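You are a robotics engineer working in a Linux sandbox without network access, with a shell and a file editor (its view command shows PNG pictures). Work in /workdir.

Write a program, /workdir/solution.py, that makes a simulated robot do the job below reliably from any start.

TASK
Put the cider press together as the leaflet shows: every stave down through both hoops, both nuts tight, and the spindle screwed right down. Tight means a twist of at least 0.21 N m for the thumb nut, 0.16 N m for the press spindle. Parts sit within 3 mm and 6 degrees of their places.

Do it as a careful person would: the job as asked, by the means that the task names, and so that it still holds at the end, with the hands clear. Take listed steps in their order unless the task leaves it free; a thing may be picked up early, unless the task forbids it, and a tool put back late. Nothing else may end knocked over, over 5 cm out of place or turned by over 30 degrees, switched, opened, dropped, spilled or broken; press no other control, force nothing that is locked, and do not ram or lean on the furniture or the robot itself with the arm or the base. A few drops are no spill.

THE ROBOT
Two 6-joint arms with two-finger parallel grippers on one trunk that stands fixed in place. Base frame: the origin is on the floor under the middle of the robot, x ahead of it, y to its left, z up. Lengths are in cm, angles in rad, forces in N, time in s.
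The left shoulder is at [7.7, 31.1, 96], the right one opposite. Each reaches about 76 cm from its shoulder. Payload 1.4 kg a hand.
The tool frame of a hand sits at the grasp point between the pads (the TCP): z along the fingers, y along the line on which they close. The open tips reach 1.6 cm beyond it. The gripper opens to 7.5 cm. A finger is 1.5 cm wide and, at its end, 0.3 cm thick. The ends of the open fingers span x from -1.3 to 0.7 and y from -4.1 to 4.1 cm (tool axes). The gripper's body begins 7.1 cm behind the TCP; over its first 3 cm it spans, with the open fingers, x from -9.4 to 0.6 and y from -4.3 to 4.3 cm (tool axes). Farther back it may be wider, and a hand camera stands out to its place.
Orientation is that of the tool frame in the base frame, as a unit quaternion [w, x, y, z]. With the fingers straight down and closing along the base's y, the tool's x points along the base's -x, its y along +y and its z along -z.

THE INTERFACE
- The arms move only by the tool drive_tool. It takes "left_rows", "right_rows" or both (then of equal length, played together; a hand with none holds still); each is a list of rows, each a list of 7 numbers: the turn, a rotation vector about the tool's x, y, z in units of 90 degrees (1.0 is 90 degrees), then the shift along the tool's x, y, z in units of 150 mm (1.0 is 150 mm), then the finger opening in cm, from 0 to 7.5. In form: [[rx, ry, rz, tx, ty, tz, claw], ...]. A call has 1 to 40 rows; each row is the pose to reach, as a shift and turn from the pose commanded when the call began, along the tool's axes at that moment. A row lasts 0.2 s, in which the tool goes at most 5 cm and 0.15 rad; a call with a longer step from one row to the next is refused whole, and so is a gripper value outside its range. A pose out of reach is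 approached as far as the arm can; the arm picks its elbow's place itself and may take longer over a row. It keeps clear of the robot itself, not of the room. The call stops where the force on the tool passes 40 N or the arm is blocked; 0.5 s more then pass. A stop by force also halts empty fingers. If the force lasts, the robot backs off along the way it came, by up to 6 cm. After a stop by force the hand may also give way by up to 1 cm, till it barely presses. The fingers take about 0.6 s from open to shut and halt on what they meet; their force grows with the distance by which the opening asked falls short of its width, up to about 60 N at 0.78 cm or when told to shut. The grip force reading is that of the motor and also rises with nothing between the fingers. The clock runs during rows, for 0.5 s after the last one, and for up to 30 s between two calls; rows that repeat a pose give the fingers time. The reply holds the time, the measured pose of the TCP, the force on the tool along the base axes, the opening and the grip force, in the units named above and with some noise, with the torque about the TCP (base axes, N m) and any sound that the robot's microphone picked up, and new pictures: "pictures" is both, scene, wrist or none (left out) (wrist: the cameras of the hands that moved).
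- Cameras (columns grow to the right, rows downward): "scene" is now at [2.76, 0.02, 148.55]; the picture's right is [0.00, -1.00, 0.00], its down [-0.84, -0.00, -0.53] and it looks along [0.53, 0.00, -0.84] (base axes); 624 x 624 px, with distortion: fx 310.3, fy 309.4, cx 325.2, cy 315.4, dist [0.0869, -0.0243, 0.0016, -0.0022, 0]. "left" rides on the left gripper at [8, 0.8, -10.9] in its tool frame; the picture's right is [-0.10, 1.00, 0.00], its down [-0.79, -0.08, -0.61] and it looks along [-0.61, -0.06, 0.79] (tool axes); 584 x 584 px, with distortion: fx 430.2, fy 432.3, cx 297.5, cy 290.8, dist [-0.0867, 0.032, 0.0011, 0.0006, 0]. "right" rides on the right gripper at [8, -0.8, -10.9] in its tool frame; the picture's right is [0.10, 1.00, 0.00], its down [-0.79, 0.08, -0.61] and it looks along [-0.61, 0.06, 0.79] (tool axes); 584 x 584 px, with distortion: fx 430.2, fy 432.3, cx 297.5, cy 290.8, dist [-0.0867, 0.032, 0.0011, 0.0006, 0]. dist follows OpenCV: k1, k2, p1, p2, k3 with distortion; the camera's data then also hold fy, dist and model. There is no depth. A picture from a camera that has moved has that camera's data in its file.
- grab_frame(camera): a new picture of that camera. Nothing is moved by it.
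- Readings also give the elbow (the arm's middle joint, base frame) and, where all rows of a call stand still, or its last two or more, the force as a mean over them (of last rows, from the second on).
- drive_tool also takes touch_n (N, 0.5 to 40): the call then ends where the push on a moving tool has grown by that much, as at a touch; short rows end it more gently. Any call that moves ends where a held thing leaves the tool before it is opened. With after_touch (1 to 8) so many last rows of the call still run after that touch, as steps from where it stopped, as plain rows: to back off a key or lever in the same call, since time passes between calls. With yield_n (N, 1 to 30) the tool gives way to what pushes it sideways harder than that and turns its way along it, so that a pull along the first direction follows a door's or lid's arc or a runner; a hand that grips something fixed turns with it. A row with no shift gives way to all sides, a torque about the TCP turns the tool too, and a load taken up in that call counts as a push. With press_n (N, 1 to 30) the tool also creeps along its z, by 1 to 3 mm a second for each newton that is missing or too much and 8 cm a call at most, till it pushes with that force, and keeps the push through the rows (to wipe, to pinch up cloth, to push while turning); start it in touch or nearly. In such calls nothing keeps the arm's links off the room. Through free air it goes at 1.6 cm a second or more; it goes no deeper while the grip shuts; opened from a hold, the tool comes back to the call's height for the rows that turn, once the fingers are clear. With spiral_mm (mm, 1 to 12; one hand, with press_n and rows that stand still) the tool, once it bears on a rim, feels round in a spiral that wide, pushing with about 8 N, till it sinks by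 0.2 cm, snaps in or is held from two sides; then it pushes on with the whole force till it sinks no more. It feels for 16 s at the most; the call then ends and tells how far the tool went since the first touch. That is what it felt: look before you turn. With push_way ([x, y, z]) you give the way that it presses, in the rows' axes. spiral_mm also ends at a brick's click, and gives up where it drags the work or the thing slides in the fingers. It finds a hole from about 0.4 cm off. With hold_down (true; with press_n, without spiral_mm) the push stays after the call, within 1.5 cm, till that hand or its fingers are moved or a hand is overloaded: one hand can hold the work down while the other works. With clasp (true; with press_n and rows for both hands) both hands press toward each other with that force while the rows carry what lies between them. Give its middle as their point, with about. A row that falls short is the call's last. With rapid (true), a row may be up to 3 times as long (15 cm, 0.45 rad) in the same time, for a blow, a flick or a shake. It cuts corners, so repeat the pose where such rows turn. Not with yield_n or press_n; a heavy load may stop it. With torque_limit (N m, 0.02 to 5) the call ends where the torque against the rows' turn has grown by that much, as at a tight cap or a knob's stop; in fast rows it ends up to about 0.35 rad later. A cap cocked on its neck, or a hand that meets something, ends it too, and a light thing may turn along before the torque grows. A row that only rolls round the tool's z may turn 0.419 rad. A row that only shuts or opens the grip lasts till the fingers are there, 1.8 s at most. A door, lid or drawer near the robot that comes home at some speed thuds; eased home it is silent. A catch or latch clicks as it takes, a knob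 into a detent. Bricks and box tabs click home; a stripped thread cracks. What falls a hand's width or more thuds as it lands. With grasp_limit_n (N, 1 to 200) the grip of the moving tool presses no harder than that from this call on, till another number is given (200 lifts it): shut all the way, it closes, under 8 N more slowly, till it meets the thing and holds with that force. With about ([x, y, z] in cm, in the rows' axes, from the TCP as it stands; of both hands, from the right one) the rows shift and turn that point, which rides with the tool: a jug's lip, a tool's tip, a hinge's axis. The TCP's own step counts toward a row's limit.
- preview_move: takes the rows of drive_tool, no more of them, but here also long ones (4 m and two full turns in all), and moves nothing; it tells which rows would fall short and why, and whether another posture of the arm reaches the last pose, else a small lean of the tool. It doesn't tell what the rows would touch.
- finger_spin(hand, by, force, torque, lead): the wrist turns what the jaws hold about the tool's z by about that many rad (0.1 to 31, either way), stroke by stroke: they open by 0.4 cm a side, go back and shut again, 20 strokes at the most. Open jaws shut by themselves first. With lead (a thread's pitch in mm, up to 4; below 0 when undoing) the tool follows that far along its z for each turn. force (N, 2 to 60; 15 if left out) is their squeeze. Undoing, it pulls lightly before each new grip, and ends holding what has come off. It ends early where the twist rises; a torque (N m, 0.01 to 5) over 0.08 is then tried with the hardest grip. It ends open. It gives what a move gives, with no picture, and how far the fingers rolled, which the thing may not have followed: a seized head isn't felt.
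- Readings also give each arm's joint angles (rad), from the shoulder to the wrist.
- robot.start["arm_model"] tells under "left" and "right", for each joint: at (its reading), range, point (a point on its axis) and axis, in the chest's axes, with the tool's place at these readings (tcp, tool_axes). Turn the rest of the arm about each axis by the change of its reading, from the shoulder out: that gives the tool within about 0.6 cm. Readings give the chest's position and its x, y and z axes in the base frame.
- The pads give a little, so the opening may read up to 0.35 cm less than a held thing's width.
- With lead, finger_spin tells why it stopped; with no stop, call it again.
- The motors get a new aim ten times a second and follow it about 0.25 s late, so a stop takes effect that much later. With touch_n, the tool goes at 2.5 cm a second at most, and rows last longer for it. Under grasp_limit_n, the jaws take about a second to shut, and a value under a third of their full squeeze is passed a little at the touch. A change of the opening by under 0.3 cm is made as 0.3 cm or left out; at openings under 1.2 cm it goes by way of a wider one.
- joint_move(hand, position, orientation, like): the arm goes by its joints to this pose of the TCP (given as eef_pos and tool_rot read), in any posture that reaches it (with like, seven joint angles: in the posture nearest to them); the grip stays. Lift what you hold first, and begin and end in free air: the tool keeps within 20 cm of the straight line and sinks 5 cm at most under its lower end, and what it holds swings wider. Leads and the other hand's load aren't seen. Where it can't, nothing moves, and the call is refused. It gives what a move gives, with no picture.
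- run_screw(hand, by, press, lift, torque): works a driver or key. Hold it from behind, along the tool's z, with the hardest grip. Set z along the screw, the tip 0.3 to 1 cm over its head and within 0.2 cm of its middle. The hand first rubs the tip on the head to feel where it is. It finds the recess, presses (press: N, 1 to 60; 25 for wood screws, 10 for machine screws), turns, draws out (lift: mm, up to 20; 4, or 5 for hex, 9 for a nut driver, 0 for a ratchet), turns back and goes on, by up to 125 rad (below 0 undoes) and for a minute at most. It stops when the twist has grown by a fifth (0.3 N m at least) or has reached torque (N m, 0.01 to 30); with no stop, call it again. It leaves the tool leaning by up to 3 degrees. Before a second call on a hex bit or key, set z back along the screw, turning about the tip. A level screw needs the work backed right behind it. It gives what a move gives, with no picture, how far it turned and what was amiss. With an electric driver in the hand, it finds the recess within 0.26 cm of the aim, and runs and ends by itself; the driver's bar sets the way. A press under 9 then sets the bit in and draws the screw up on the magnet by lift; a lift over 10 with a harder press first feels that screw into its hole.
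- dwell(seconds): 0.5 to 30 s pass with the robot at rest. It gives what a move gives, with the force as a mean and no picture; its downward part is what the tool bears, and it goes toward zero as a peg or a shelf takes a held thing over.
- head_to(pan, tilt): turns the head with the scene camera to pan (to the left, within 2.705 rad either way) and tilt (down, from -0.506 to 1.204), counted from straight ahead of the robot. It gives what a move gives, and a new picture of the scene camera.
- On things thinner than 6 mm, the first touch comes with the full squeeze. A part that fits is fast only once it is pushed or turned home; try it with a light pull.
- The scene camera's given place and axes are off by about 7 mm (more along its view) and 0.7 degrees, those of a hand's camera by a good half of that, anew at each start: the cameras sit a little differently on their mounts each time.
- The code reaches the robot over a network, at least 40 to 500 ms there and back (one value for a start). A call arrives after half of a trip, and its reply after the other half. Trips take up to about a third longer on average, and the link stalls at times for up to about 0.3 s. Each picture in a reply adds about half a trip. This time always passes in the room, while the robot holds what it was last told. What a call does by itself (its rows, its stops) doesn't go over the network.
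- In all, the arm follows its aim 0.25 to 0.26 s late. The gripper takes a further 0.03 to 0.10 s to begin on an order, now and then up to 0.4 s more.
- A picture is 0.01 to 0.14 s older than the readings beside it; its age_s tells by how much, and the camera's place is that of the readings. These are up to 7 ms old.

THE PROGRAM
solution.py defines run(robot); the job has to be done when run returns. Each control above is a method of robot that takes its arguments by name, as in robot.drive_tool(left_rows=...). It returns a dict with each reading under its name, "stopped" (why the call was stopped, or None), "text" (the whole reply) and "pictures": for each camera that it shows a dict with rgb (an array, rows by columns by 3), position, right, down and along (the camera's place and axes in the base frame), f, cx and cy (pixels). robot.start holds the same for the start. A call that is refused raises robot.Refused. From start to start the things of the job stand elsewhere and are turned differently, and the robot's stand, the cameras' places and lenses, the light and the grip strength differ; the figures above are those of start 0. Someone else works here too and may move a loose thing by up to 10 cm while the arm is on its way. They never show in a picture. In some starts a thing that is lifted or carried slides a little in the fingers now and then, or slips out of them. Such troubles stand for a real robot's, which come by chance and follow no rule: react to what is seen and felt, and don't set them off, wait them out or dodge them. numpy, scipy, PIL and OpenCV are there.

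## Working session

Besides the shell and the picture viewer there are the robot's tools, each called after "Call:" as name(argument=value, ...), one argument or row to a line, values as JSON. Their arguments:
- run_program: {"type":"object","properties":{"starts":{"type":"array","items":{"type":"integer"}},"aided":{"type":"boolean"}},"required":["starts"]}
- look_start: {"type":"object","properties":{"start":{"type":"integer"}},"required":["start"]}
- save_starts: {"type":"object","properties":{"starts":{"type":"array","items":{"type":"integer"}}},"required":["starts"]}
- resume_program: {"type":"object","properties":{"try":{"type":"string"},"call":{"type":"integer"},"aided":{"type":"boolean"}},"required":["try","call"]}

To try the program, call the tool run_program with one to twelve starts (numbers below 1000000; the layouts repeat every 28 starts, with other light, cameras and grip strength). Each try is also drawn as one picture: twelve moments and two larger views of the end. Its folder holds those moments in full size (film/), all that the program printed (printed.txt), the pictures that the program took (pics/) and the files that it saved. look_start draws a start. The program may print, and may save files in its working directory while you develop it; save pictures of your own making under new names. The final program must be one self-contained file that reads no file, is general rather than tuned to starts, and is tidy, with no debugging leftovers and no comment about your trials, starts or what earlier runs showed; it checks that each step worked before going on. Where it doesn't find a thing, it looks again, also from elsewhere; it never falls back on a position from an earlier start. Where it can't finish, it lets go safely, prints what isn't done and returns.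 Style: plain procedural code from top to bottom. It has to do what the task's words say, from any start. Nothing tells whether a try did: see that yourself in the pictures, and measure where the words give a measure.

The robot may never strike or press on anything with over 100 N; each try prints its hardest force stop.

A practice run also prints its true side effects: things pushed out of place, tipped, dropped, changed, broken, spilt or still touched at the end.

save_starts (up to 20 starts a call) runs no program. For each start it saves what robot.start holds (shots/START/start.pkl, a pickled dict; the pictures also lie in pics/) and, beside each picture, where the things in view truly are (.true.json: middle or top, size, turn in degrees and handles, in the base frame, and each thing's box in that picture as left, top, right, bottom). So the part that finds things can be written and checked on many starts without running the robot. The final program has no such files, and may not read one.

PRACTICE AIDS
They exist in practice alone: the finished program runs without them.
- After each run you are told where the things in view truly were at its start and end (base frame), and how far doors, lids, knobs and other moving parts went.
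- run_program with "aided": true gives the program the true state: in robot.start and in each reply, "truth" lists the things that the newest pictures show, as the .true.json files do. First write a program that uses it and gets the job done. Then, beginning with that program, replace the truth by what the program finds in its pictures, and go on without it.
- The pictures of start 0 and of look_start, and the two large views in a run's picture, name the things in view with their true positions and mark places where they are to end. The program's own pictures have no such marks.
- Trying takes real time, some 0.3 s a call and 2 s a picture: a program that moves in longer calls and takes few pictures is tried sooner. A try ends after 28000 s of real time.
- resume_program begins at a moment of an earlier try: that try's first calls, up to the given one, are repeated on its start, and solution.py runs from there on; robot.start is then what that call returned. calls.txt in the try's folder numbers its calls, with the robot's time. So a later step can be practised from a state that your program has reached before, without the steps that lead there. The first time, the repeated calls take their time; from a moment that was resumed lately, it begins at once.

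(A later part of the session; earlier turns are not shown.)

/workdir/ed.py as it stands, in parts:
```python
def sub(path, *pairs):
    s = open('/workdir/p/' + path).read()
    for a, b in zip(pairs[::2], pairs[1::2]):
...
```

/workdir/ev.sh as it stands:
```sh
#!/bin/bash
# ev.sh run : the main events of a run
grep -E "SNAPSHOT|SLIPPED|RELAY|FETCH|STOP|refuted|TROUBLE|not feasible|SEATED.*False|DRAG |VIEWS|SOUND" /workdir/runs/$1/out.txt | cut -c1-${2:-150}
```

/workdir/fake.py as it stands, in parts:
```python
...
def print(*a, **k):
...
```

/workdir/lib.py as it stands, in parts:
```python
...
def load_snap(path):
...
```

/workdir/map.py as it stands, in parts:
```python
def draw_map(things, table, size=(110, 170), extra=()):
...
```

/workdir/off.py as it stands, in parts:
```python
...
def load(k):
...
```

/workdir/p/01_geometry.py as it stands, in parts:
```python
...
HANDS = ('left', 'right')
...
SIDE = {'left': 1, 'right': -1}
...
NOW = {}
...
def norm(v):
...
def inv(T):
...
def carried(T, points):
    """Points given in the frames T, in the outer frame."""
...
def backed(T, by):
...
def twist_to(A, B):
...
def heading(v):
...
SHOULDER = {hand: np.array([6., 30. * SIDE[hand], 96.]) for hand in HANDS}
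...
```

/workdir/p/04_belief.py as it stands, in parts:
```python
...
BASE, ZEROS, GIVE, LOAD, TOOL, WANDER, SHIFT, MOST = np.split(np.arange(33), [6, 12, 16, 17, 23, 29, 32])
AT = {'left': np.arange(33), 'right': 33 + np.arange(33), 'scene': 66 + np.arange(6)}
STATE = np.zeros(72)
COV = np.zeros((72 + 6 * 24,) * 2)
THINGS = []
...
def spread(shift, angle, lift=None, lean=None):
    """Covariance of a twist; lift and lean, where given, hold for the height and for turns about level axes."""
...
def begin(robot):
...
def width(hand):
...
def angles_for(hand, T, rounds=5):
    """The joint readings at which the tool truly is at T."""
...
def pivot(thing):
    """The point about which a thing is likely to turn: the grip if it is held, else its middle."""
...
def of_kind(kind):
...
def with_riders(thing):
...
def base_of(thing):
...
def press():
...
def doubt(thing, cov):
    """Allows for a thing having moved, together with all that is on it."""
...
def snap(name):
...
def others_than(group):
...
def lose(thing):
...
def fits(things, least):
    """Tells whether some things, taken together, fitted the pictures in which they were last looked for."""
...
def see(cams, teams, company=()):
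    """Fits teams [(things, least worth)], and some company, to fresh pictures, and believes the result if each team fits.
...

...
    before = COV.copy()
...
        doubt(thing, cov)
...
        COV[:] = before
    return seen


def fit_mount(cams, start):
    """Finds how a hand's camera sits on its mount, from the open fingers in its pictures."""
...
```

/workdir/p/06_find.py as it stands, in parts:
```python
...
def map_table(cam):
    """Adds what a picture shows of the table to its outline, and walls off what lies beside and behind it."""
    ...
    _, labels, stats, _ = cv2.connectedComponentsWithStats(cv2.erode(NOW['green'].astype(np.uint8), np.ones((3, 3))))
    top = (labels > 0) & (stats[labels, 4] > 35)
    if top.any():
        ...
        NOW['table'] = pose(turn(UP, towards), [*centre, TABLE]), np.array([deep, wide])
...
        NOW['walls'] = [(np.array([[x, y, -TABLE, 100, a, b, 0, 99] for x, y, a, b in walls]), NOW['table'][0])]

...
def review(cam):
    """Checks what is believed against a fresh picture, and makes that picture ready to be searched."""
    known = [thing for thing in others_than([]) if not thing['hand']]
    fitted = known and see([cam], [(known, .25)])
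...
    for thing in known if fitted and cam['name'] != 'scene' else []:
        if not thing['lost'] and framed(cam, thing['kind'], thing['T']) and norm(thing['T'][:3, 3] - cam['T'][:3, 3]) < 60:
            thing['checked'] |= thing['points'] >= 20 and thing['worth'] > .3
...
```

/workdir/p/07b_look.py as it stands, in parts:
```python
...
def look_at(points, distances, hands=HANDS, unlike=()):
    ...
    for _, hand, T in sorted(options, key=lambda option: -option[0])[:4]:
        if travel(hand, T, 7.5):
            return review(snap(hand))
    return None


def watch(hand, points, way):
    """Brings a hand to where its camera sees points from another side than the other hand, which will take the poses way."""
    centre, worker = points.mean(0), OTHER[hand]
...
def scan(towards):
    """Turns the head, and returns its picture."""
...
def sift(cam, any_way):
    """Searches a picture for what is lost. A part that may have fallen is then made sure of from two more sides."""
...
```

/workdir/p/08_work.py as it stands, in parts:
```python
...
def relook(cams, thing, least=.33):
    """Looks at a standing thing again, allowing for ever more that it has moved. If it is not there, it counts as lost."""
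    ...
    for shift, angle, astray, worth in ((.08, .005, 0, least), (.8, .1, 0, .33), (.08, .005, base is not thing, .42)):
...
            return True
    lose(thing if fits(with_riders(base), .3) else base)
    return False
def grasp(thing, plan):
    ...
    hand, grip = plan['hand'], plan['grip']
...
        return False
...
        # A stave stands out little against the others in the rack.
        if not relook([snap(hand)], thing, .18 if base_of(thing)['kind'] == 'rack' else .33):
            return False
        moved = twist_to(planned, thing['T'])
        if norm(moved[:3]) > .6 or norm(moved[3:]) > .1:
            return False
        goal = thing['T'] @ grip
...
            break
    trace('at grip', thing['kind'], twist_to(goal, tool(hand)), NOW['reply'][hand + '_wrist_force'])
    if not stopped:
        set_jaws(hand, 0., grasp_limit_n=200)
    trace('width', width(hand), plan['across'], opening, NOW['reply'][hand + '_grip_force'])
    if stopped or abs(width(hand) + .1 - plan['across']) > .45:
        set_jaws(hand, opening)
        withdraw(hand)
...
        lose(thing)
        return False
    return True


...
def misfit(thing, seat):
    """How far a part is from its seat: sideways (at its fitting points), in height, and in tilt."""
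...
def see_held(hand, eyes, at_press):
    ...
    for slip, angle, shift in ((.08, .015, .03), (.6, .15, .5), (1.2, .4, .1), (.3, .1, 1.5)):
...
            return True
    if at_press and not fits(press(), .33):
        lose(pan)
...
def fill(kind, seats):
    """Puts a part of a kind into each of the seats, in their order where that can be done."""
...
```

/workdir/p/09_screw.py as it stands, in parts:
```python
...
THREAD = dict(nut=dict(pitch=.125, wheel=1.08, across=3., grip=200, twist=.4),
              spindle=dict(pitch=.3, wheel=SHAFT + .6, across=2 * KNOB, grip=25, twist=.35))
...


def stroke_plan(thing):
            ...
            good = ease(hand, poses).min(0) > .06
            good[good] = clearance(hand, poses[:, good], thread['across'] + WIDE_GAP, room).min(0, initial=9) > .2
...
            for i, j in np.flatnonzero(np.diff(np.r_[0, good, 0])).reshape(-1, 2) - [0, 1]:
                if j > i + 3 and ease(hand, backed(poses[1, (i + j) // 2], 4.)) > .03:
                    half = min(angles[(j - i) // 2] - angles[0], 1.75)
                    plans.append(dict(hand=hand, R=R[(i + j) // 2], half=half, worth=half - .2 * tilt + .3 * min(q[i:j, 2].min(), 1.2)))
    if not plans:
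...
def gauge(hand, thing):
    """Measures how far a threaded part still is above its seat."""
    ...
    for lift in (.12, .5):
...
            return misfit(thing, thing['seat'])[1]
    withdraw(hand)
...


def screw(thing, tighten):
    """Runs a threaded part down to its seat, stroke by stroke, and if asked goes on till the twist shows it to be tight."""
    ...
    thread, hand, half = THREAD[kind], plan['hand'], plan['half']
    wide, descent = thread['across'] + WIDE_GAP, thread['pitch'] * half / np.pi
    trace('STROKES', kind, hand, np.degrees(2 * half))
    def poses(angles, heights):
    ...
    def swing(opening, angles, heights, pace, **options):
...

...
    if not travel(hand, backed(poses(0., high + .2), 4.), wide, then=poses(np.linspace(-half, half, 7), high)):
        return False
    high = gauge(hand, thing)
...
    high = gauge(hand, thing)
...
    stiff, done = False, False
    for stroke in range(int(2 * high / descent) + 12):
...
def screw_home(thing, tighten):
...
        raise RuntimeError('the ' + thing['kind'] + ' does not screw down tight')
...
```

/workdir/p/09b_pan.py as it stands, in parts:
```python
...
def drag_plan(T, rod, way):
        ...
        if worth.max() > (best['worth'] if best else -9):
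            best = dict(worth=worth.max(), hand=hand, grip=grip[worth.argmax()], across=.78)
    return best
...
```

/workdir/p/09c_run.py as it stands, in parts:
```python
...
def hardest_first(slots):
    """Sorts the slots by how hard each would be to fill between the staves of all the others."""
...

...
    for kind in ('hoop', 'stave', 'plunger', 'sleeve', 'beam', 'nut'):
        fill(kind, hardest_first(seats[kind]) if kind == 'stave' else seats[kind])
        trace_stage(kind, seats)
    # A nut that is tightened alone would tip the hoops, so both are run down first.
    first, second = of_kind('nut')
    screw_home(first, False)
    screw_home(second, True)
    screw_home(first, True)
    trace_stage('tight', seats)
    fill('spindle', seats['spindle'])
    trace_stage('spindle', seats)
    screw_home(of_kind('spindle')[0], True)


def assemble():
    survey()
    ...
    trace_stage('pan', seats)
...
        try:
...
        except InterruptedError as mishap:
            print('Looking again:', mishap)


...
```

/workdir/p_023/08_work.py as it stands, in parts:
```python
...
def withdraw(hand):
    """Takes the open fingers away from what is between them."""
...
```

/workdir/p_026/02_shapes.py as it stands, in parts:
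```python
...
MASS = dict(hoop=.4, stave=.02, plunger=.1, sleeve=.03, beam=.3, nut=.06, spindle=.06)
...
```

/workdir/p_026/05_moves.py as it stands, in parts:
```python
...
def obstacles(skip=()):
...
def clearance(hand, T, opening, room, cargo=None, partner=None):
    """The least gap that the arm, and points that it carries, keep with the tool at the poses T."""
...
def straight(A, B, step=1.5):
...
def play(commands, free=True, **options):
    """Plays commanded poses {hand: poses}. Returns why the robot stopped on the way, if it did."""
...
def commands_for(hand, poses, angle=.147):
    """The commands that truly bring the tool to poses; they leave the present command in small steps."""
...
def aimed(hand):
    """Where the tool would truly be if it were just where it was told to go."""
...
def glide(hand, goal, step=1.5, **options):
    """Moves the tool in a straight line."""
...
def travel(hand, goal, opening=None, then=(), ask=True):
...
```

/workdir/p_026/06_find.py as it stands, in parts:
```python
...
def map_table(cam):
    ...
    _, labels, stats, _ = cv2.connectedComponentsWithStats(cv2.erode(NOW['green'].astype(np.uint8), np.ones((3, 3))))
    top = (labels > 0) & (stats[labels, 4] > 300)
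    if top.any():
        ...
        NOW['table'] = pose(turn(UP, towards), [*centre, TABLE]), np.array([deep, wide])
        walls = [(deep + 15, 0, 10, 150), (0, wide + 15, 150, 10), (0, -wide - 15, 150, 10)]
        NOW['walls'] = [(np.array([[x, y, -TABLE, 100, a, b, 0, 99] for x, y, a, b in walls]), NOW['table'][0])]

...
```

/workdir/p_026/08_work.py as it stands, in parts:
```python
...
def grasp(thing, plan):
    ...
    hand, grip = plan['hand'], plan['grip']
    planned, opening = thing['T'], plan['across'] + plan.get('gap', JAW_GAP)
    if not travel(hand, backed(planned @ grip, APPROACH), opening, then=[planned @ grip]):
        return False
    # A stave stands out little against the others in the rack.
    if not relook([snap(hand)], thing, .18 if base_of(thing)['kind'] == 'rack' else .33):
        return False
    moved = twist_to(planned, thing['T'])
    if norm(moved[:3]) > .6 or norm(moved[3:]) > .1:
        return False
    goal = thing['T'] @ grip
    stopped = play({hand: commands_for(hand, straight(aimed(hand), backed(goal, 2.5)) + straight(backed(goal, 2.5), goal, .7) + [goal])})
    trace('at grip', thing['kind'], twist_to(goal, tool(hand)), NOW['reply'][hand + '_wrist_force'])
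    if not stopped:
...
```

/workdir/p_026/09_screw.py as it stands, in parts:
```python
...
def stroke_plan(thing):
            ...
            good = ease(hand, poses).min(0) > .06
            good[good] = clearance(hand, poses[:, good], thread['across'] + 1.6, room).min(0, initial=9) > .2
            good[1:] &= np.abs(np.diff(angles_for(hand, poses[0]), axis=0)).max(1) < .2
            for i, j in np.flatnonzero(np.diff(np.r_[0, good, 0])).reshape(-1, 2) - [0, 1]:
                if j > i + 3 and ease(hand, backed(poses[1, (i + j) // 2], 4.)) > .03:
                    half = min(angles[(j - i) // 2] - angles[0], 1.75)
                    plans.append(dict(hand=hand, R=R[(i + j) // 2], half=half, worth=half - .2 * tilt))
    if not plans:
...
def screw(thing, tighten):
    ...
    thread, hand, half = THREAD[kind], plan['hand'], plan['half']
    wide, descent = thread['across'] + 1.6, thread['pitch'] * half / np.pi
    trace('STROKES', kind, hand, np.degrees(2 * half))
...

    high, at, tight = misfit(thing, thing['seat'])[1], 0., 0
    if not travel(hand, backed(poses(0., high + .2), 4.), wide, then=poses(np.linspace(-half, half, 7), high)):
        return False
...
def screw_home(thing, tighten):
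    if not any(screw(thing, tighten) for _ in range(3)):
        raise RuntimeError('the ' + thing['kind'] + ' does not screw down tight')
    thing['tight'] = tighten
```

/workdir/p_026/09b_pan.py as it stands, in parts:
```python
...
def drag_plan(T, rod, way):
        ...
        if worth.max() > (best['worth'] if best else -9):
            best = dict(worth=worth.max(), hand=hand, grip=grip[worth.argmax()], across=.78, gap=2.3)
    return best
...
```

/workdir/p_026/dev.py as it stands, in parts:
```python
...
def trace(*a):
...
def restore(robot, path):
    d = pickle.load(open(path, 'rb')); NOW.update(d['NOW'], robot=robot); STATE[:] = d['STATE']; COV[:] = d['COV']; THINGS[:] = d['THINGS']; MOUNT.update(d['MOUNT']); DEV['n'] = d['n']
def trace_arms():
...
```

```bash
cd /workdir; cat > /tmp/e2.py <<'EOF'
import sys; sys.path.insert(0, '/workdir')
from ed import sub
sub('06_find.py', 'stats[labels, 4] > 300)', 'stats[labels, 4] > 35)',
'''        walls = [(deep + 15, 0, 10, 150), (0, wide + 15, 150, 10), (0, -wide - 15, 150, 10)]
''', '''        shoulders = carried(inv(NOW['table'][0]), list(SHOULDER.values()))[:, 1]
        walls = [(deep + 15, 0, 10, 150)] + [(0, s * max(wide + 15, (s * shoulders).max() + 55), 150, 10) for s in (-1, 1)]
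''',
'''    fitted = known and see([cam], [(known, .25)])
    for thing in known if fitted and cam['name'] != 'scene' else []:
''', '''    fitted = known and see([cam], [(known, .25)])
    for base in known if cam['name'] != 'scene' else []:
        group = with_riders(base)
        if not base['on'] and base['kind'] != 'leaflet' and sum(thing['points'] for thing in group) >= 30 and not fits(group, .3):
            if see_anew([cam], [(base, spread(.8, .1, 0, 0))], [(group, .4)]):
                trace('moved', base['kind'])
                fitted = see([cam], [(known, .25)])
    for thing in known if fitted and cam['name'] != 'scene' else []:
''')
sub('04_belief.py', '''def fit_mount(cams, start):''', '''def see_anew(cams, doubts, teams, company=()):
    """Like see, but allows for things having moved by [(thing, covariance)]."""
    before = COV.copy()
    for thing, cov in doubts:
        doubt(thing, cov)
    seen = see(cams, teams, company)
    if not seen:
        COV[:] = before
    return seen


def fit_mount(cams, start):''')
sub('07b_look.py', '''            if travel(hand, T, 7.5):
                cams.append(snap(hand))
                fit_mount(cams, start)
                sift(review(cams[-1]), False)
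''', '''            travel(hand, T, 7.5)
            cams.append(snap(hand))
            fit_mount(cams, start)
            sift(review(cams[-1]), False)
            if len(cams) % 2 == 0:
                map_table(scan(heading(NOW['table'][0][:3, 3]) + .7 * SIDE[hand]))
''')
sub('08_work.py', '''        before = COV.copy()
        doubt(base, spread(shift, angle, 0, 0))
        doubt(thing, astray * spread(.6, .1))
        if see(cams, [([thing], worth), (with_riders(base), .33)]):
            return True
        COV[:] = before
''', '''        if see_anew(cams, [(base, spread(shift, angle, 0, 0)), (thing, astray * spread(.6, .1))], [([thing], worth), (with_riders(base), .33)]):
            return True
''',
'''        before = COV.copy()
        doubt(thing, np.diag([slip, .03, slip, angle / 3, angle, angle / 3]) ** 2)
        doubt(pan, spread(shift, shift / 10, 0, 0) * at_press)
        if see(cams, [([thing], .33), (press(), .33)]) if at_press else see(cams, [([thing], .33)], others_than([])):
            return True
        COV[:] = before
''', '''        doubts = [(thing, np.diag([slip, .03, slip, angle / 3, angle, angle / 3]) ** 2), (pan, spread(shift, shift / 10, 0, 0) * at_press)]
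        if see_anew(cams, doubts, [([thing], .33)] + [(press(), .33)] * at_press, [] if at_press else others_than([])):
            return True
''',
'''    planned, opening = thing['T'], plan['across'] + plan.get('gap', JAW_GAP)
    if not travel(hand, backed(planned @ grip, APPROACH), opening, then=[planned @ grip]):
        return False
    # A stave stands out little against the others in the rack.
    if not relook([snap(hand)], thing, .18 if base_of(thing)['kind'] == 'rack' else .33):
        return False
    moved = twist_to(planned, thing['T'])
    if norm(moved[:3]) > .6 or norm(moved[3:]) > .1:
        return False
    goal = thing['T'] @ grip
    stopped = play({hand: commands_for(hand, straight(aimed(hand), backed(goal, 2.5)) + straight(backed(goal, 2.5), goal, .7) + [goal])})
''', '''    planned, openings = thing['T'], np.minimum(plan['across'] + np.arange(JAW_GAP, 3, .25), 7.5)
    way = np.array([[backed(planned @ grip, back)] * len(openings) for back in (0, 1, 2, 4, APPROACH)])
    opening = openings[(np.minimum(clearance(hand, way, openings, obstacles()), 1.2).mean(0) + .02 * openings).argmax()]
    if not travel(hand, way[-1, 0], opening, then=way[:1, 0]):
        return False
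    for back, step in ((3., 1.), (0., .6)):
        # A stave stands out little against the others in the rack.
        if not relook([snap(hand)], thing, .18 if base_of(thing)['kind'] == 'rack' else .33):
            return False
        moved = twist_to(planned, thing['T'])
        if norm(moved[:3]) > .6 or norm(moved[3:]) > .1:
            return False
        goal = thing['T'] @ grip
        if stopped := glide(hand, backed(goal, back), step):
            break
''',
'''    trace('width', width(hand), plan['across'], ''', '''    trace('width', width(hand), plan['across'], opening, ''',
'''        withdraw(hand)
        lose(thing)
        return False
    return True
''', '''        withdraw(hand)
        doubt(base_of(thing), spread(.5, .05, 0, 0))
        lose(thing)
        return False
    return True
''')
sub('09b_pan.py', ", across=.78, gap=2.3)", ", across=.78)")
sub('09_screw.py', '''        before = COV.copy()
        doubt(thing, spread(.01, .002, lift))
        doubt(pan, spread(lift / 2, lift / 20, 0, 0))
        if see([cam], [([thing], .33), (press(), .33)]):
            break
        COV[:] = before
    return misfit(thing, thing['seat'])[1]
''', '''        if see_anew([cam], [(thing, spread(.01, .002, lift)), (pan, spread(lift / 2, lift / 20, 0, 0))], [([thing], .3), (press(), .3)]):
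            return misfit(thing, thing['seat'])[1]
    withdraw(hand)
    lose(thing if fits(press(), .3) else pan)
    raise InterruptedError('the ' + thing['kind'] + ' does not show where it should')
''',
"thread['across'] + 1.6, room)", "thread['across'] + WIDE_GAP, room)",
"wide, descent = thread['across'] + 1.6,", "wide, descent = thread['across'] + WIDE_GAP,",
'''twist=.35))
''', '''twist=.35))
WIDE_GAP = 2.5
''',
'''            good[1:] &= np.abs(np.diff(angles_for(hand, poses[0]), axis=0)).max(1) < .2
''', '''            q = angles_for(hand, poses[0])
            good[1:] &= np.abs(np.diff(q, axis=0)).max(1) < .2
''', "worth=half - .2 * tilt))", "worth=half - .2 * tilt + .3 * min(q[i:j, 2].min(), 1.2)))",
'''    high = gauge(hand, thing)
    glide(hand, poses(0., high + .2), 1.)
''', '''    high = gauge(hand, thing)
    glide(hand, backed(poses(0., high + .2), 3.), 1.)
    high = gauge(hand, thing)
    glide(hand, poses(0., high + .2), .6)
    swing(wide, [0., -half], [high + .2] * 2, .2)
    high, at = gauge(hand, thing), -half
''', "    high, at, tight = misfit(thing, thing['seat'])[1], 0., 0\n", "    high, tight = misfit(thing, thing['seat'])[1], 0\n",
'''    if not any(screw(thing, tighten) for _ in range(3)):''', '''    if not thing.get('tight') and not any(screw(thing, tighten) for _ in range(3)):''',
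'''    thing['tight'] = tighten
''', '''    thing['tight'] = thing.get('tight') or tighten
''')
sub('09c_run.py', '''    for kind in ('hoop', 'stave', 'plunger', 'sleeve', 'beam', 'nut'):
        fill(kind, hardest_first(seats[kind]) if kind == 'stave' else seats[kind])
        trace_stage(kind, seats)
    # A nut that is tightened alone would tip the hoops, so both are run down first.
    first, second = of_kind('nut')
    screw_home(first, False)
    screw_home(second, True)
    screw_home(first, True)
    trace_stage('tight', seats)
    fill('spindle', seats['spindle'])
    trace_stage('spindle', seats)
    screw_home(of_kind('spindle')[0], True)
''', '''    for _ in range(8):
        try:
            return build(seats)
        except InterruptedError as mishap:
            print('Looking again:', mishap)
''', '''def assemble():''', '''def build(seats):
    """Does, in the leaflet's order, whatever is not done yet."""
    for kind in ('hoop', 'stave', 'plunger', 'sleeve', 'beam', 'nut'):
        fill(kind, hardest_first(seats[kind]) if kind == 'stave' else seats[kind])
        trace_stage(kind, seats)
    # A nut that is tightened alone would tip the hoops, so both are run down first.
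    first, second = of_kind('nut')
    screw_home(first, False)
    screw_home(second, True)
    screw_home(first, True)
    trace_stage('tight', seats)
    fill('spindle', seats['spindle'])
    trace_stage('spindle', seats)
    screw_home(of_kind('spindle')[0], True)


def assemble():''')
EOF
python /tmp/e2.py && ./mk.sh && echo ok; cat p/03_edges.py
```

```text
ok


# ---------------------------------------------------------------- fitting solids to the edges in pictures

def camera(name, picture):
    rgb = picture['rgb'].astype(np.float32)
    planes = np.dstack([rgb.mean(2), rgb[..., 0] - rgb[..., 1], rgb[..., 2] - rgb[..., 1]])
    u, _, v = np.linalg.svd(np.array([picture['right'], picture['down'], picture['along']]).T)
    return dict(name=name, rgb=rgb, planes=cv2.GaussianBlur(planes, (0, 0), .7), size=np.array(rgb.shape[1::-1]),
                f=np.array([picture['f'], picture.get('fy', picture['f'])]), c=np.array([picture['cx'], picture['cy']]),
                dist=picture.get('dist', np.zeros(5)), given=pose(u @ v, picture['position']))


def to_pixel(cam, xy):
    k1, k2, p1, p2, k3 = cam['dist']
    x, y = xy[..., 0], xy[..., 1]
    r = np.minimum(x * x + y * y, 3)
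    g = 1 + r * (k1 + r * (k2 + r * k3))
    bent = [x * g + 2 * p1 * x * y + p2 * (r + 2 * x * x), y * g + p1 * (r + 2 * y * y) + 2 * p2 * x * y]
    return np.stack(bent, -1) * cam['f'] + cam['c']


def flat(T, points):
    """Points as seen by an ideal camera of focal length 1 at T."""
    P = (points - T[:3, 3]) @ T[:3, :3]
    return P[..., :2] / np.maximum(P[..., 2:], 1e-3)


def stage(T, bodies):
    """All solids of the bodies [(model, pose)] in the frame of a camera at T."""
    points, planes, owner = [], [], []
    for k, (m, B) in enumerate(bodies):
        D = inv(T) @ B
        n = m['planes'][:, :3] @ D[:3, :3].T
        points.append(carried(D, m['points']))
        planes.append(np.c_[n, m['planes'][:, 3] - n @ D[:3, 3]])
        owner += [k] * len(m['paint'])
    npoints, nplanes, paint = (np.concatenate([m[key] for m, _ in bodies]) for key in ('npoints', 'nplanes', 'paint'))
    P, at = np.vstack(points), np.cumsum(npoints) - npoints
    xy = P[:, :2] / np.maximum(P[:, 2:], 1e-2)
    low, high = np.minimum.reduceat(xy, at), np.maximum.reduceat(xy, at)
    low[np.maximum.reduceat(P[:, 2], at) < .5] = 1e9
    return dict(points=points, planes=np.vstack(planes), nplanes=nplanes, first=np.cumsum(nplanes) - nplanes,
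                low=low, high=high, paint=paint, owner=np.array(owner))


def cast(st, xy):
    """Depth, solid (-1: none) and face normal that the rays through xy meet first."""
    depth, which, normal = np.full(len(xy), 1e4), np.full(len(xy), -1), np.zeros((len(xy), 3))
    x, y = xy[:, :1], xy[:, 1:]
    ray, solid = np.nonzero((x > st['low'][:, 0]) & (x < st['high'][:, 0]) & (y > st['low'][:, 1]) & (y < st['high'][:, 1]))
    if len(ray):
        n = st['nplanes'][solid]
        at = np.cumsum(n) - n
        index = np.arange(n.sum()) + np.repeat(st['first'][solid] - at, n)
        way, plane = xy[np.repeat(ray, n)], st['planes'][index]
        slope = plane[:, 0] * way[:, 0] + plane[:, 1] * way[:, 1] + plane[:, 2]
        t = -plane[:, 3] / np.where(slope == 0, 1e-12, slope)
        entries = np.where(slope < 0, t, -1e9)
        enter, leave = np.maximum.reduceat(entries, at), np.minimum.reduceat(np.where(slope < 0, 1e9, t), at)
        face = np.maximum.reduceat(np.where(entries == np.repeat(enter, n), index, 0), at)
        hit = np.flatnonzero((enter < leave) & (enter > .5))
        hit = hit[np.argsort(-enter[hit])]
        depth[ray[hit]], which[ray[hit]], normal[ray[hit]] = enter[hit], solid[hit], st['planes'][face[hit], :3]
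    return depth, which, normal


def outline(cam, T, bodies, count, gap):
    """Points, gap pixels apart, on the visible edges of the first count bodies."""
    st, f, found = stage(T, bodies), cam['f'][0], []
    for k, (m, B) in enumerate(bodies[:count]):
        A, E = st['points'][k][m['ends'].T]
        front = np.einsum('ekj,ej->ek', m['normals'], (inv(B) @ T)[:3, 3] - m['points'][m['ends'][:, 0]]) > 0
        sharp = np.einsum('ej,ej->e', m['normals'][:, 0], m['normals'][:, 1]) < .85
        e = np.flatnonzero(((front[:, 0] != front[:, 1]) | (front[:, 0] & sharp)) & (A[:, 2] > 2) & (E[:, 2] > 2))
        n = np.minimum(norm(A[e, :2] / A[e, 2:] - E[e, :2] / E[e, 2:]) * f / gap + (e * .618) % 1, 150).astype(int)
        along = (np.arange(n.sum()) - np.repeat(np.cumsum(n) - n, n) + .5) / np.repeat(n, n)
        e = np.repeat(e, n)
        found.append((A[e] + along[:, None] * (E[e] - A[e]), E[e] - A[e], np.full(len(e), k)))
    P, way, body = (np.concatenate(a) for a in zip(*found))
    uv = to_pixel(cam, P[:, :2] / P[:, 2:])
    P, way, body, uv = (a[((uv > 4) & (uv < cam['size'] - 5)).all(1)] for a in (P, way, body, uv))
    xy = P[:, :2] / P[:, 2:]
    tangent = unit(way[:, :2] - xy * way[:, 2:])
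    n = tangent[:, ::-1] * [-1, 1]
    depth, which, normal = (np.array(np.split(a, 2)) for a in cast(st, np.vstack([xy - n * .9 / f, xy + n * .9 / f])))
    paint = np.where(which >= 0, st['paint'][which], GREEN)
    tol = .12 + P[:, 2] * 4 / f
    own = (which >= 0) & (st['owner'][which] == body) & (depth < P[:, 2] + 4 * tol)
    shows = ((normal[0] * normal[1]).sum(1) < .88) | (np.abs(depth[0] - depth[1]) > 2.5 * tol) | (paint[0] != paint[1])
    keep = (depth.min(0) > P[:, 2] - tol) & own.any(0) & shows
    gain = norm(to_pixel(cam, xy + n / f) - uv) * f / P[:, 2]
    out = dict(point=carried(T, P), uv=uv, n=unit(to_pixel(cam, xy + tangent / f) - uv)[:, ::-1] * [-1, 1], body=body,
               paint=paint.T, slope=np.c_[n, -(n * xy).sum(1)] * gain[:, None] @ T[:3, :3].T)
    return {key: value[keep] for key, value in out.items()}


def edge_peaks(cam, edge, reach):
    """Across each outline point, pixel by pixel: how much like the expected edge a peak there is, and its exact offset."""
    t = np.arange(-reach - 2, reach + 3.)
    across = edge['uv'][:, None] + t[:, None] * edge['n'][:, None]
    aside = edge['n'][:, None, ::-1] * [1, -1]
    taps = [cv2.remap(cam['planes'], (across + k * aside).astype(np.float32), None, cv2.INTER_LINEAR,
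                      borderMode=cv2.BORDER_REPLICATE) for k in (-1.5, 0, 1.5)]
    line, weight = sum(taps) / 3, np.array([1, 1.3, .8], np.float32)
    step = (line[:, 2:] - line[:, :-2]) / 2 * weight
    size, lengthwise = norm(step), norm((taps[2] - taps[0])[:, 1:-1] / 3 * weight)
    a, b = PAINT[edge['paint'].T]
    most, least = np.maximum(a[:, 3], b[:, 3]), np.minimum(a[:, 3], b[:, 3])
    trust = np.c_[np.minimum(most, 2 * least + .2 * (most == 1)), np.ones((len(a), 2))]
    want, step = (b - a)[:, :3] * trust * weight, step * trust[:, None]
    agree = np.einsum('itk,ik->it', step, unit(want)) / np.sqrt(norm(step) ** 2 + 1)
    sure = np.clip(norm(want) / 80, 0, 1)[:, None]
    strength = size / (cv2.blur(line[..., 0], (9, 1))[:, 1:-1] + 60) * 210
    score = strength / (strength + 7) * np.clip(1 - sure * (.9 - agree), 0, 1)
    score = score * size ** 2 / (size ** 2 + 4 * lengthwise ** 2 + 1e-6)
    left, mid, right = size[:, :-2], size[:, 1:-1], size[:, 2:]
    peak = (mid > left) & (mid >= right) & (strength[:, 1:-1] > 1.8)
    offset = t[2:-2] + np.where(peak, .5 * (left - right) / np.minimum(left - 2 * mid + right, -1e-6), 0)
    return np.where(peak, score[:, 1:-1], 0), offset


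def pull_table(score, offset, sigma):
    """For each whole-pixel offset: where the best peak within about sigma is, and its worth."""
    k, n = int(np.ceil(2.5 * sigma)), score.shape[1]
    t = np.arange(n) - (n - 1) / 2
    best, worth, target = np.zeros(score.shape), np.zeros(score.shape), np.tile(t, (len(score), 1))
    score, offset = (np.pad(a, ((0, 0), (k, k))) for a in (score, offset))
    for j in range(2 * k + 1):
        s, o = score[:, j:j + n], offset[:, j:j + n]
        value = s * np.exp(-.5 * ((o - t) / sigma) ** 2)
        better = value > best
        best, worth, target = np.where(better, value, best), np.where(better, s, worth), np.where(better, o, target)
    return target, worth


def pulls(table, shift, sigma):
    """How far and how strongly the picture pulls at outline points that have been shifted."""
    target, worth = table
    n = target.shape[1]
    i = np.clip(np.rint(shift + (n - 1) / 2).astype(int), 0, n - 1) + np.arange(len(target)) * n
    rest = target.ravel()[i] - shift
    return rest, worth.ravel()[i] * np.exp(-.5 * (rest / sigma) ** 2)


def lever(edge, about):
    return np.c_[edge['slope'], np.cross(edge['point'] - about, edge['slope'])]


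def match(cams, bodies, rest, L, least=0.):
    """Moves cameras and bodies till the bodies' edges fit the pictures.

    Their twists (cameras first) are L @ u, for u of unit variance; rest(cam, T) gives all else that may hide them.
    Returns u, what the pictures tell about u, and for each body its number of outline points and their mean worth.
    Bodies whose worth stays below least have no say in the result.
    """
    u, spread, count = np.zeros(L.shape[1]), 1., len(bodies)
    for sweep in range(4):
        d = (L @ u).reshape(-1, 6)
        placed = [(m, twisted(T, d[len(cams) + k])) for k, (m, T) in enumerate(bodies)]
        origins, edges, rows = np.array([T[:3, 3] for _, T in placed]), [], []
        for i, cam in enumerate(cams):
            T = twisted(cam['T'], d[i])
            edge = outline(cam, T, placed + rest(cam, T), count, cam['f'][0] / (60 if sweep == 0 else 90))
            J = np.zeros((len(edge['uv']), len(d), 6))
            J[:, i] = -lever(edge, T[:3, 3])
            J[np.arange(len(J)), len(cams) + edge['body']] = lever(edge, origins[edge['body']])
            edges.append(edge)
            rows.append(J.reshape(-1, d.size) @ L)
        J, body = np.vstack(rows), np.concatenate([edge['body'] for edge in edges])
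        if len(J) < 6:
            return u, np.zeros((len(u), len(u))), np.zeros(count), np.zeros(count)
        wide = spread * max(np.percentile(norm(J[body == k]), 80) for k in np.unique(body))
        search = sweep < 2 and wide > 1
        reach = int(np.clip(2.5 * wide + 4, 5, 70)) if search else 5
        peaks = [edge_peaks(cam, edge, reach) for cam, edge in zip(cams, edges) if len(edge['uv'])]
        score, offset = (np.vstack(a) for a in zip(*peaks))
        tries = int(np.clip(12 * wide, 30, 200)) if search else 0
        U = np.vstack([0 * u, RANDOM.normal(size=(tries, len(u))) * spread * RANDOM.uniform(.3, 1.2, (tries, 1))])
        for sigma in [s for s in (8, 4) if search and s < 1.2 * wide] + [2] * (sweep < 3) + [1]:
            table, noise = pull_table(score, offset, sigma), (2. * sigma) ** 2
            if len(U) > 1:
                gain = np.linalg.inv(.4 * J.T @ J / noise + np.eye(len(u)))
                for _ in range(6):
                    r, w = pulls(table, U @ J.T, sigma)
                    U = U + ((w * r) @ J / noise - u - U) @ gain
                worth = pulls(table, U @ J.T, sigma)[1].sum(1) / 4 - norm(u + U) ** 2 / 2
                U = U[np.argsort(-worth)[:max(len(U) // 2, 8) if sigma > 1 else 1]]
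            for _ in range(5 * (len(U) == 1)):
                r, w = pulls(table, J @ U[0], sigma)
                U = U + np.linalg.solve((J.T * w) @ J / noise + np.eye(len(u)), J.T @ (w * r) / noise - u - U[0])
        u, spread = u + U[0], min(1., max(.2, 3 / max(wide, 1e-6)))
    r, w = pulls(table, J @ U[0], 1)
    trace_match(cams, edges, w, J @ U[0])
    points = np.bincount(body, minlength=count)
    worth = np.bincount(body, w, count) / np.maximum(points, 1)
    weighted = J.T * w * (worth >= least)[body] / 4
    return u + np.linalg.solve(weighted @ J + np.eye(len(u)), weighted @ r - u), weighted @ J, points, worth
```

```bash
cd /workdir; cat > t42.py <<'EOF'
exec(open('lib.py').read())
class R: start = pickle.load(open('/workdir/shots/0/start.pkl', 'rb'))
for K in range(28):
    NOW.clear(); begin(R)
    TH, NOW['table'], NOW['walls'] = pickle.load(open(f'/workdir/d/things{K}.pkl', 'rb')); THINGS[:] = [t for t in TH if not t['lost']]
    for t in THINGS: t.setdefault('was', None); t['tries'] = 0
    out = []
    for t in THINGS:
        if t['kind'] in MASS:
            r = [norm((pivot(t) - SHOULDER[h])[:2]) for h in HANDS]
            if min(r) > 66: out.append('%s%s(%.0f,%.0f) r%.1f/%.0f w%.2f/%.2f' % (t['kind'], '^' * (t['on'] is not None), *pivot(t)[:2], min(r), max(r), best_pick(t)[0], best_pick(t, [o for o in THINGS if o is not t])[0]))
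    print(K, out)
EOF
OMP_NUM_THREADS=1 python t42.py; cat map.py
```

```text
0 []
1 ['beam(72,43) r66.8/98 w0.25/0.30', 'spindle^(73,9) r70.2/77 w0.35/0.35', 'sleeve(71,-1) r71.0/72 w0.35/0.35']
2 ['spindle^(72,18) r66.9/81 w0.35/0.35']
3 []
4 ['sleeve(78,-13) r73.8/84 w-0.00/0.15']
5 []
6 ['sleeve(70,-53) r68.5/105 w0.35/0.35']
7 ['spindle(75,16) r70.5/83 w0.26/0.30']
8 []
9 ['hoop(77,-29) r71.1/92 w-0.03/-0.03', 'spindle^(74,24) r68.4/87 w0.35/0.35']
10 []
11 ['beam(72,-16) r67.9/81 w0.30/0.32']
12 []
13 []
14 ['spindle(75,-6) r73.5/78 w-0.01/0.20', 'nut(68,-68) r72.4/116 w-0.00/-0.00']
15 []
16 ['beam(74,33) r68.5/93 w0.29/0.32', 'spindle(67,-1) r67.3/69 w0.24/0.35']
17 ['sleeve(75,-33) r69.5/94 w-0.00/0.35']
18 ['beam(74,31) r68.1/92 w0.32/0.32', 'spindle(73,11) r69.9/79 w0.24/0.34']
19 []
20 ['hoop(75,-39) r69.8/98 w0.28/0.28', 'spindle(66,1) r66.6/68 w0.34/0.35']
21 ['hoop(72,-43) r67.6/98 w0.31/0.31', 'beam(75,25) r69.5/89 w0.29/0.29', 'spindle^(75,10) r72.0/80 w0.35/0.35']
22 []
23 []
24 []
25 ['hoop(72,-18) r66.8/81 w0.30/0.33', 'beam(71,45) r66.8/99 w0.30/0.30']
26 ['beam(66,68) r70.8/115 w-0.01/0.14']
27 ['beam(71,45) r66.4/99 w0.30/0.33']
def draw_map(things, table, size=(110, 170), extra=()):
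    S = 3.; im = np.full((int(size[0] * S), int(size[1] * S), 3), 255, np.uint8)
    def px(P): return np.c_[(size[1] / 2 - P[:, 1]) * S, (size[0] - 5 - P[:, 0]) * S].astype(np.int32)
    T, half = table; cv2.fillConvexPoly(im, px(carried(T, np.array([[-1, -1, 0], [1, -1, 0], [1, 1, 0], [-1, 1, 0]]) * np.r_[half, 0])), (215, 240, 215))
    for h in HANDS:
        for r in (55, 70): cv2.circle(im, tuple(px(SHOULDER[h][None])[0].tolist()), int(r * S), (190, 190, 190), 1)
    col = dict(pan=(60, 60, 230), rack=(40, 80, 130), stave=(120, 200, 255), hoop=(160, 160, 160), beam=(0, 0, 140), plunger=(0, 150, 220), block=(40, 80, 130), spindle=(200, 0, 200), sleeve=(0, 0, 0), nut=(0, 200, 200), leaflet=(240, 200, 150))
    for kind, T in [(t['kind'], t['T']) for t in things if not t['lost'] and not t['hand']]:
        for c, paint in zip(MODEL[kind]['corners'], MODEL[kind]['paint']):
            cv2.fillConvexPoly(im, cv2.convexHull(px(carried(T, c))), (255, 255, 255) if kind == 'pan' and paint == STEEL else col[kind])
    for kind, T in extra: cv2.polylines(im, [cv2.convexHull(px(carried(T, MODEL[kind]['points'])))], True, col[kind])
    return im
```

```bash
cd /workdir; cat >> p/dev.py <<'EOF'
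def widen(d):
    """Snapshots of the older, smaller state."""
    if len(d['STATE']) == 64:
        old = np.r_[np.arange(29), 33 + np.arange(29), 66 + np.arange(6 + 6 * 24)]; S, C = np.zeros(len(STATE)), np.zeros(COV.shape)
        S[old[:64]], C[np.ix_(old, old)] = d['STATE'], d['COV']
        for h in HANDS: S[AT[h][MOST]] = np.log(.16); C[AT[h][SHIFT], AT[h][SHIFT]] = .25
        for t in d['THINGS']: t['at'] = t['at'] + 8
        d.update(STATE=S, COV=C)
    return d
EOF
sed -i "s/d = pickle.load(open(path, 'rb'))/d = widen(pickle.load(open(path, 'rb')))/" p/dev.py lib.py
sed -i "s/    for t in THINGS: t.setdefault('was', None); t\['tries'\] = 0/    for i, t in enumerate(THINGS): t.setdefault('was', None); t['tries'] = 0; t['at'] = len(STATE) + 6 * i + np.arange(6)/" fake.py
cat > t43.py <<'EOF'
exec(open('lib.py').read())
ims = []
for run, tag in (('026_start119', 'sleeve'), ('026_start126', 'pan')):
    load_snap(f'/workdir/runs/{run}/snap_{tag}.pkl'); ims.append(draw_map(THINGS, NOW['table']))
cv2.imwrite('/workdir/v/a.png', np.hstack(ims))
EOF
OMP_NUM_THREADS=1 python t43.py; ./ev.sh 026_start119 | tail -12
```

```text
[547 1344] RELAY beam left 0.34 [62.64 49.16 74.00] [64.08 32.76 74.00]
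[558 1378] RELAY beam left 0.25 [63.93 32.53 74.00] [64.08 32.29 74.00]
[568 1410]   VIEWS 10 beam (left left) (((63.50 32.90 75.10) 0))
[568 1410] RELAY beam left 0.16 [63.82 32.73 73.94] [65.02 39.44 74.00]
[579 1452] RELAY beam left 0.06 [64.81 39.29 74.00] [63.93 38.22 74.00]
[589 1483]   VIEWS 11 beam (left left) (((64.30 39.60 75.10) 0))
[589 1483] RELAY beam left -0.10 [64.81 39.39 73.94] [65.16 34.10 74.00]
[600 1522] RELAY beam left -0.19 [64.83 34.29 74.00] [62.58 33.34 74.00]
[611 1552] RELAY beam left -0.24 [62.35 33.52 74.00] [62.64 42.27 74.00]
[626 1610]   VIEWS 12 beam (left left) (((61.80 42.50 75.10) 0))
[626 1610] TROUBLE Traceback (most recent call last):
[628 1629] SNAPSHOT end call 628 real 2219 cpu 331
```

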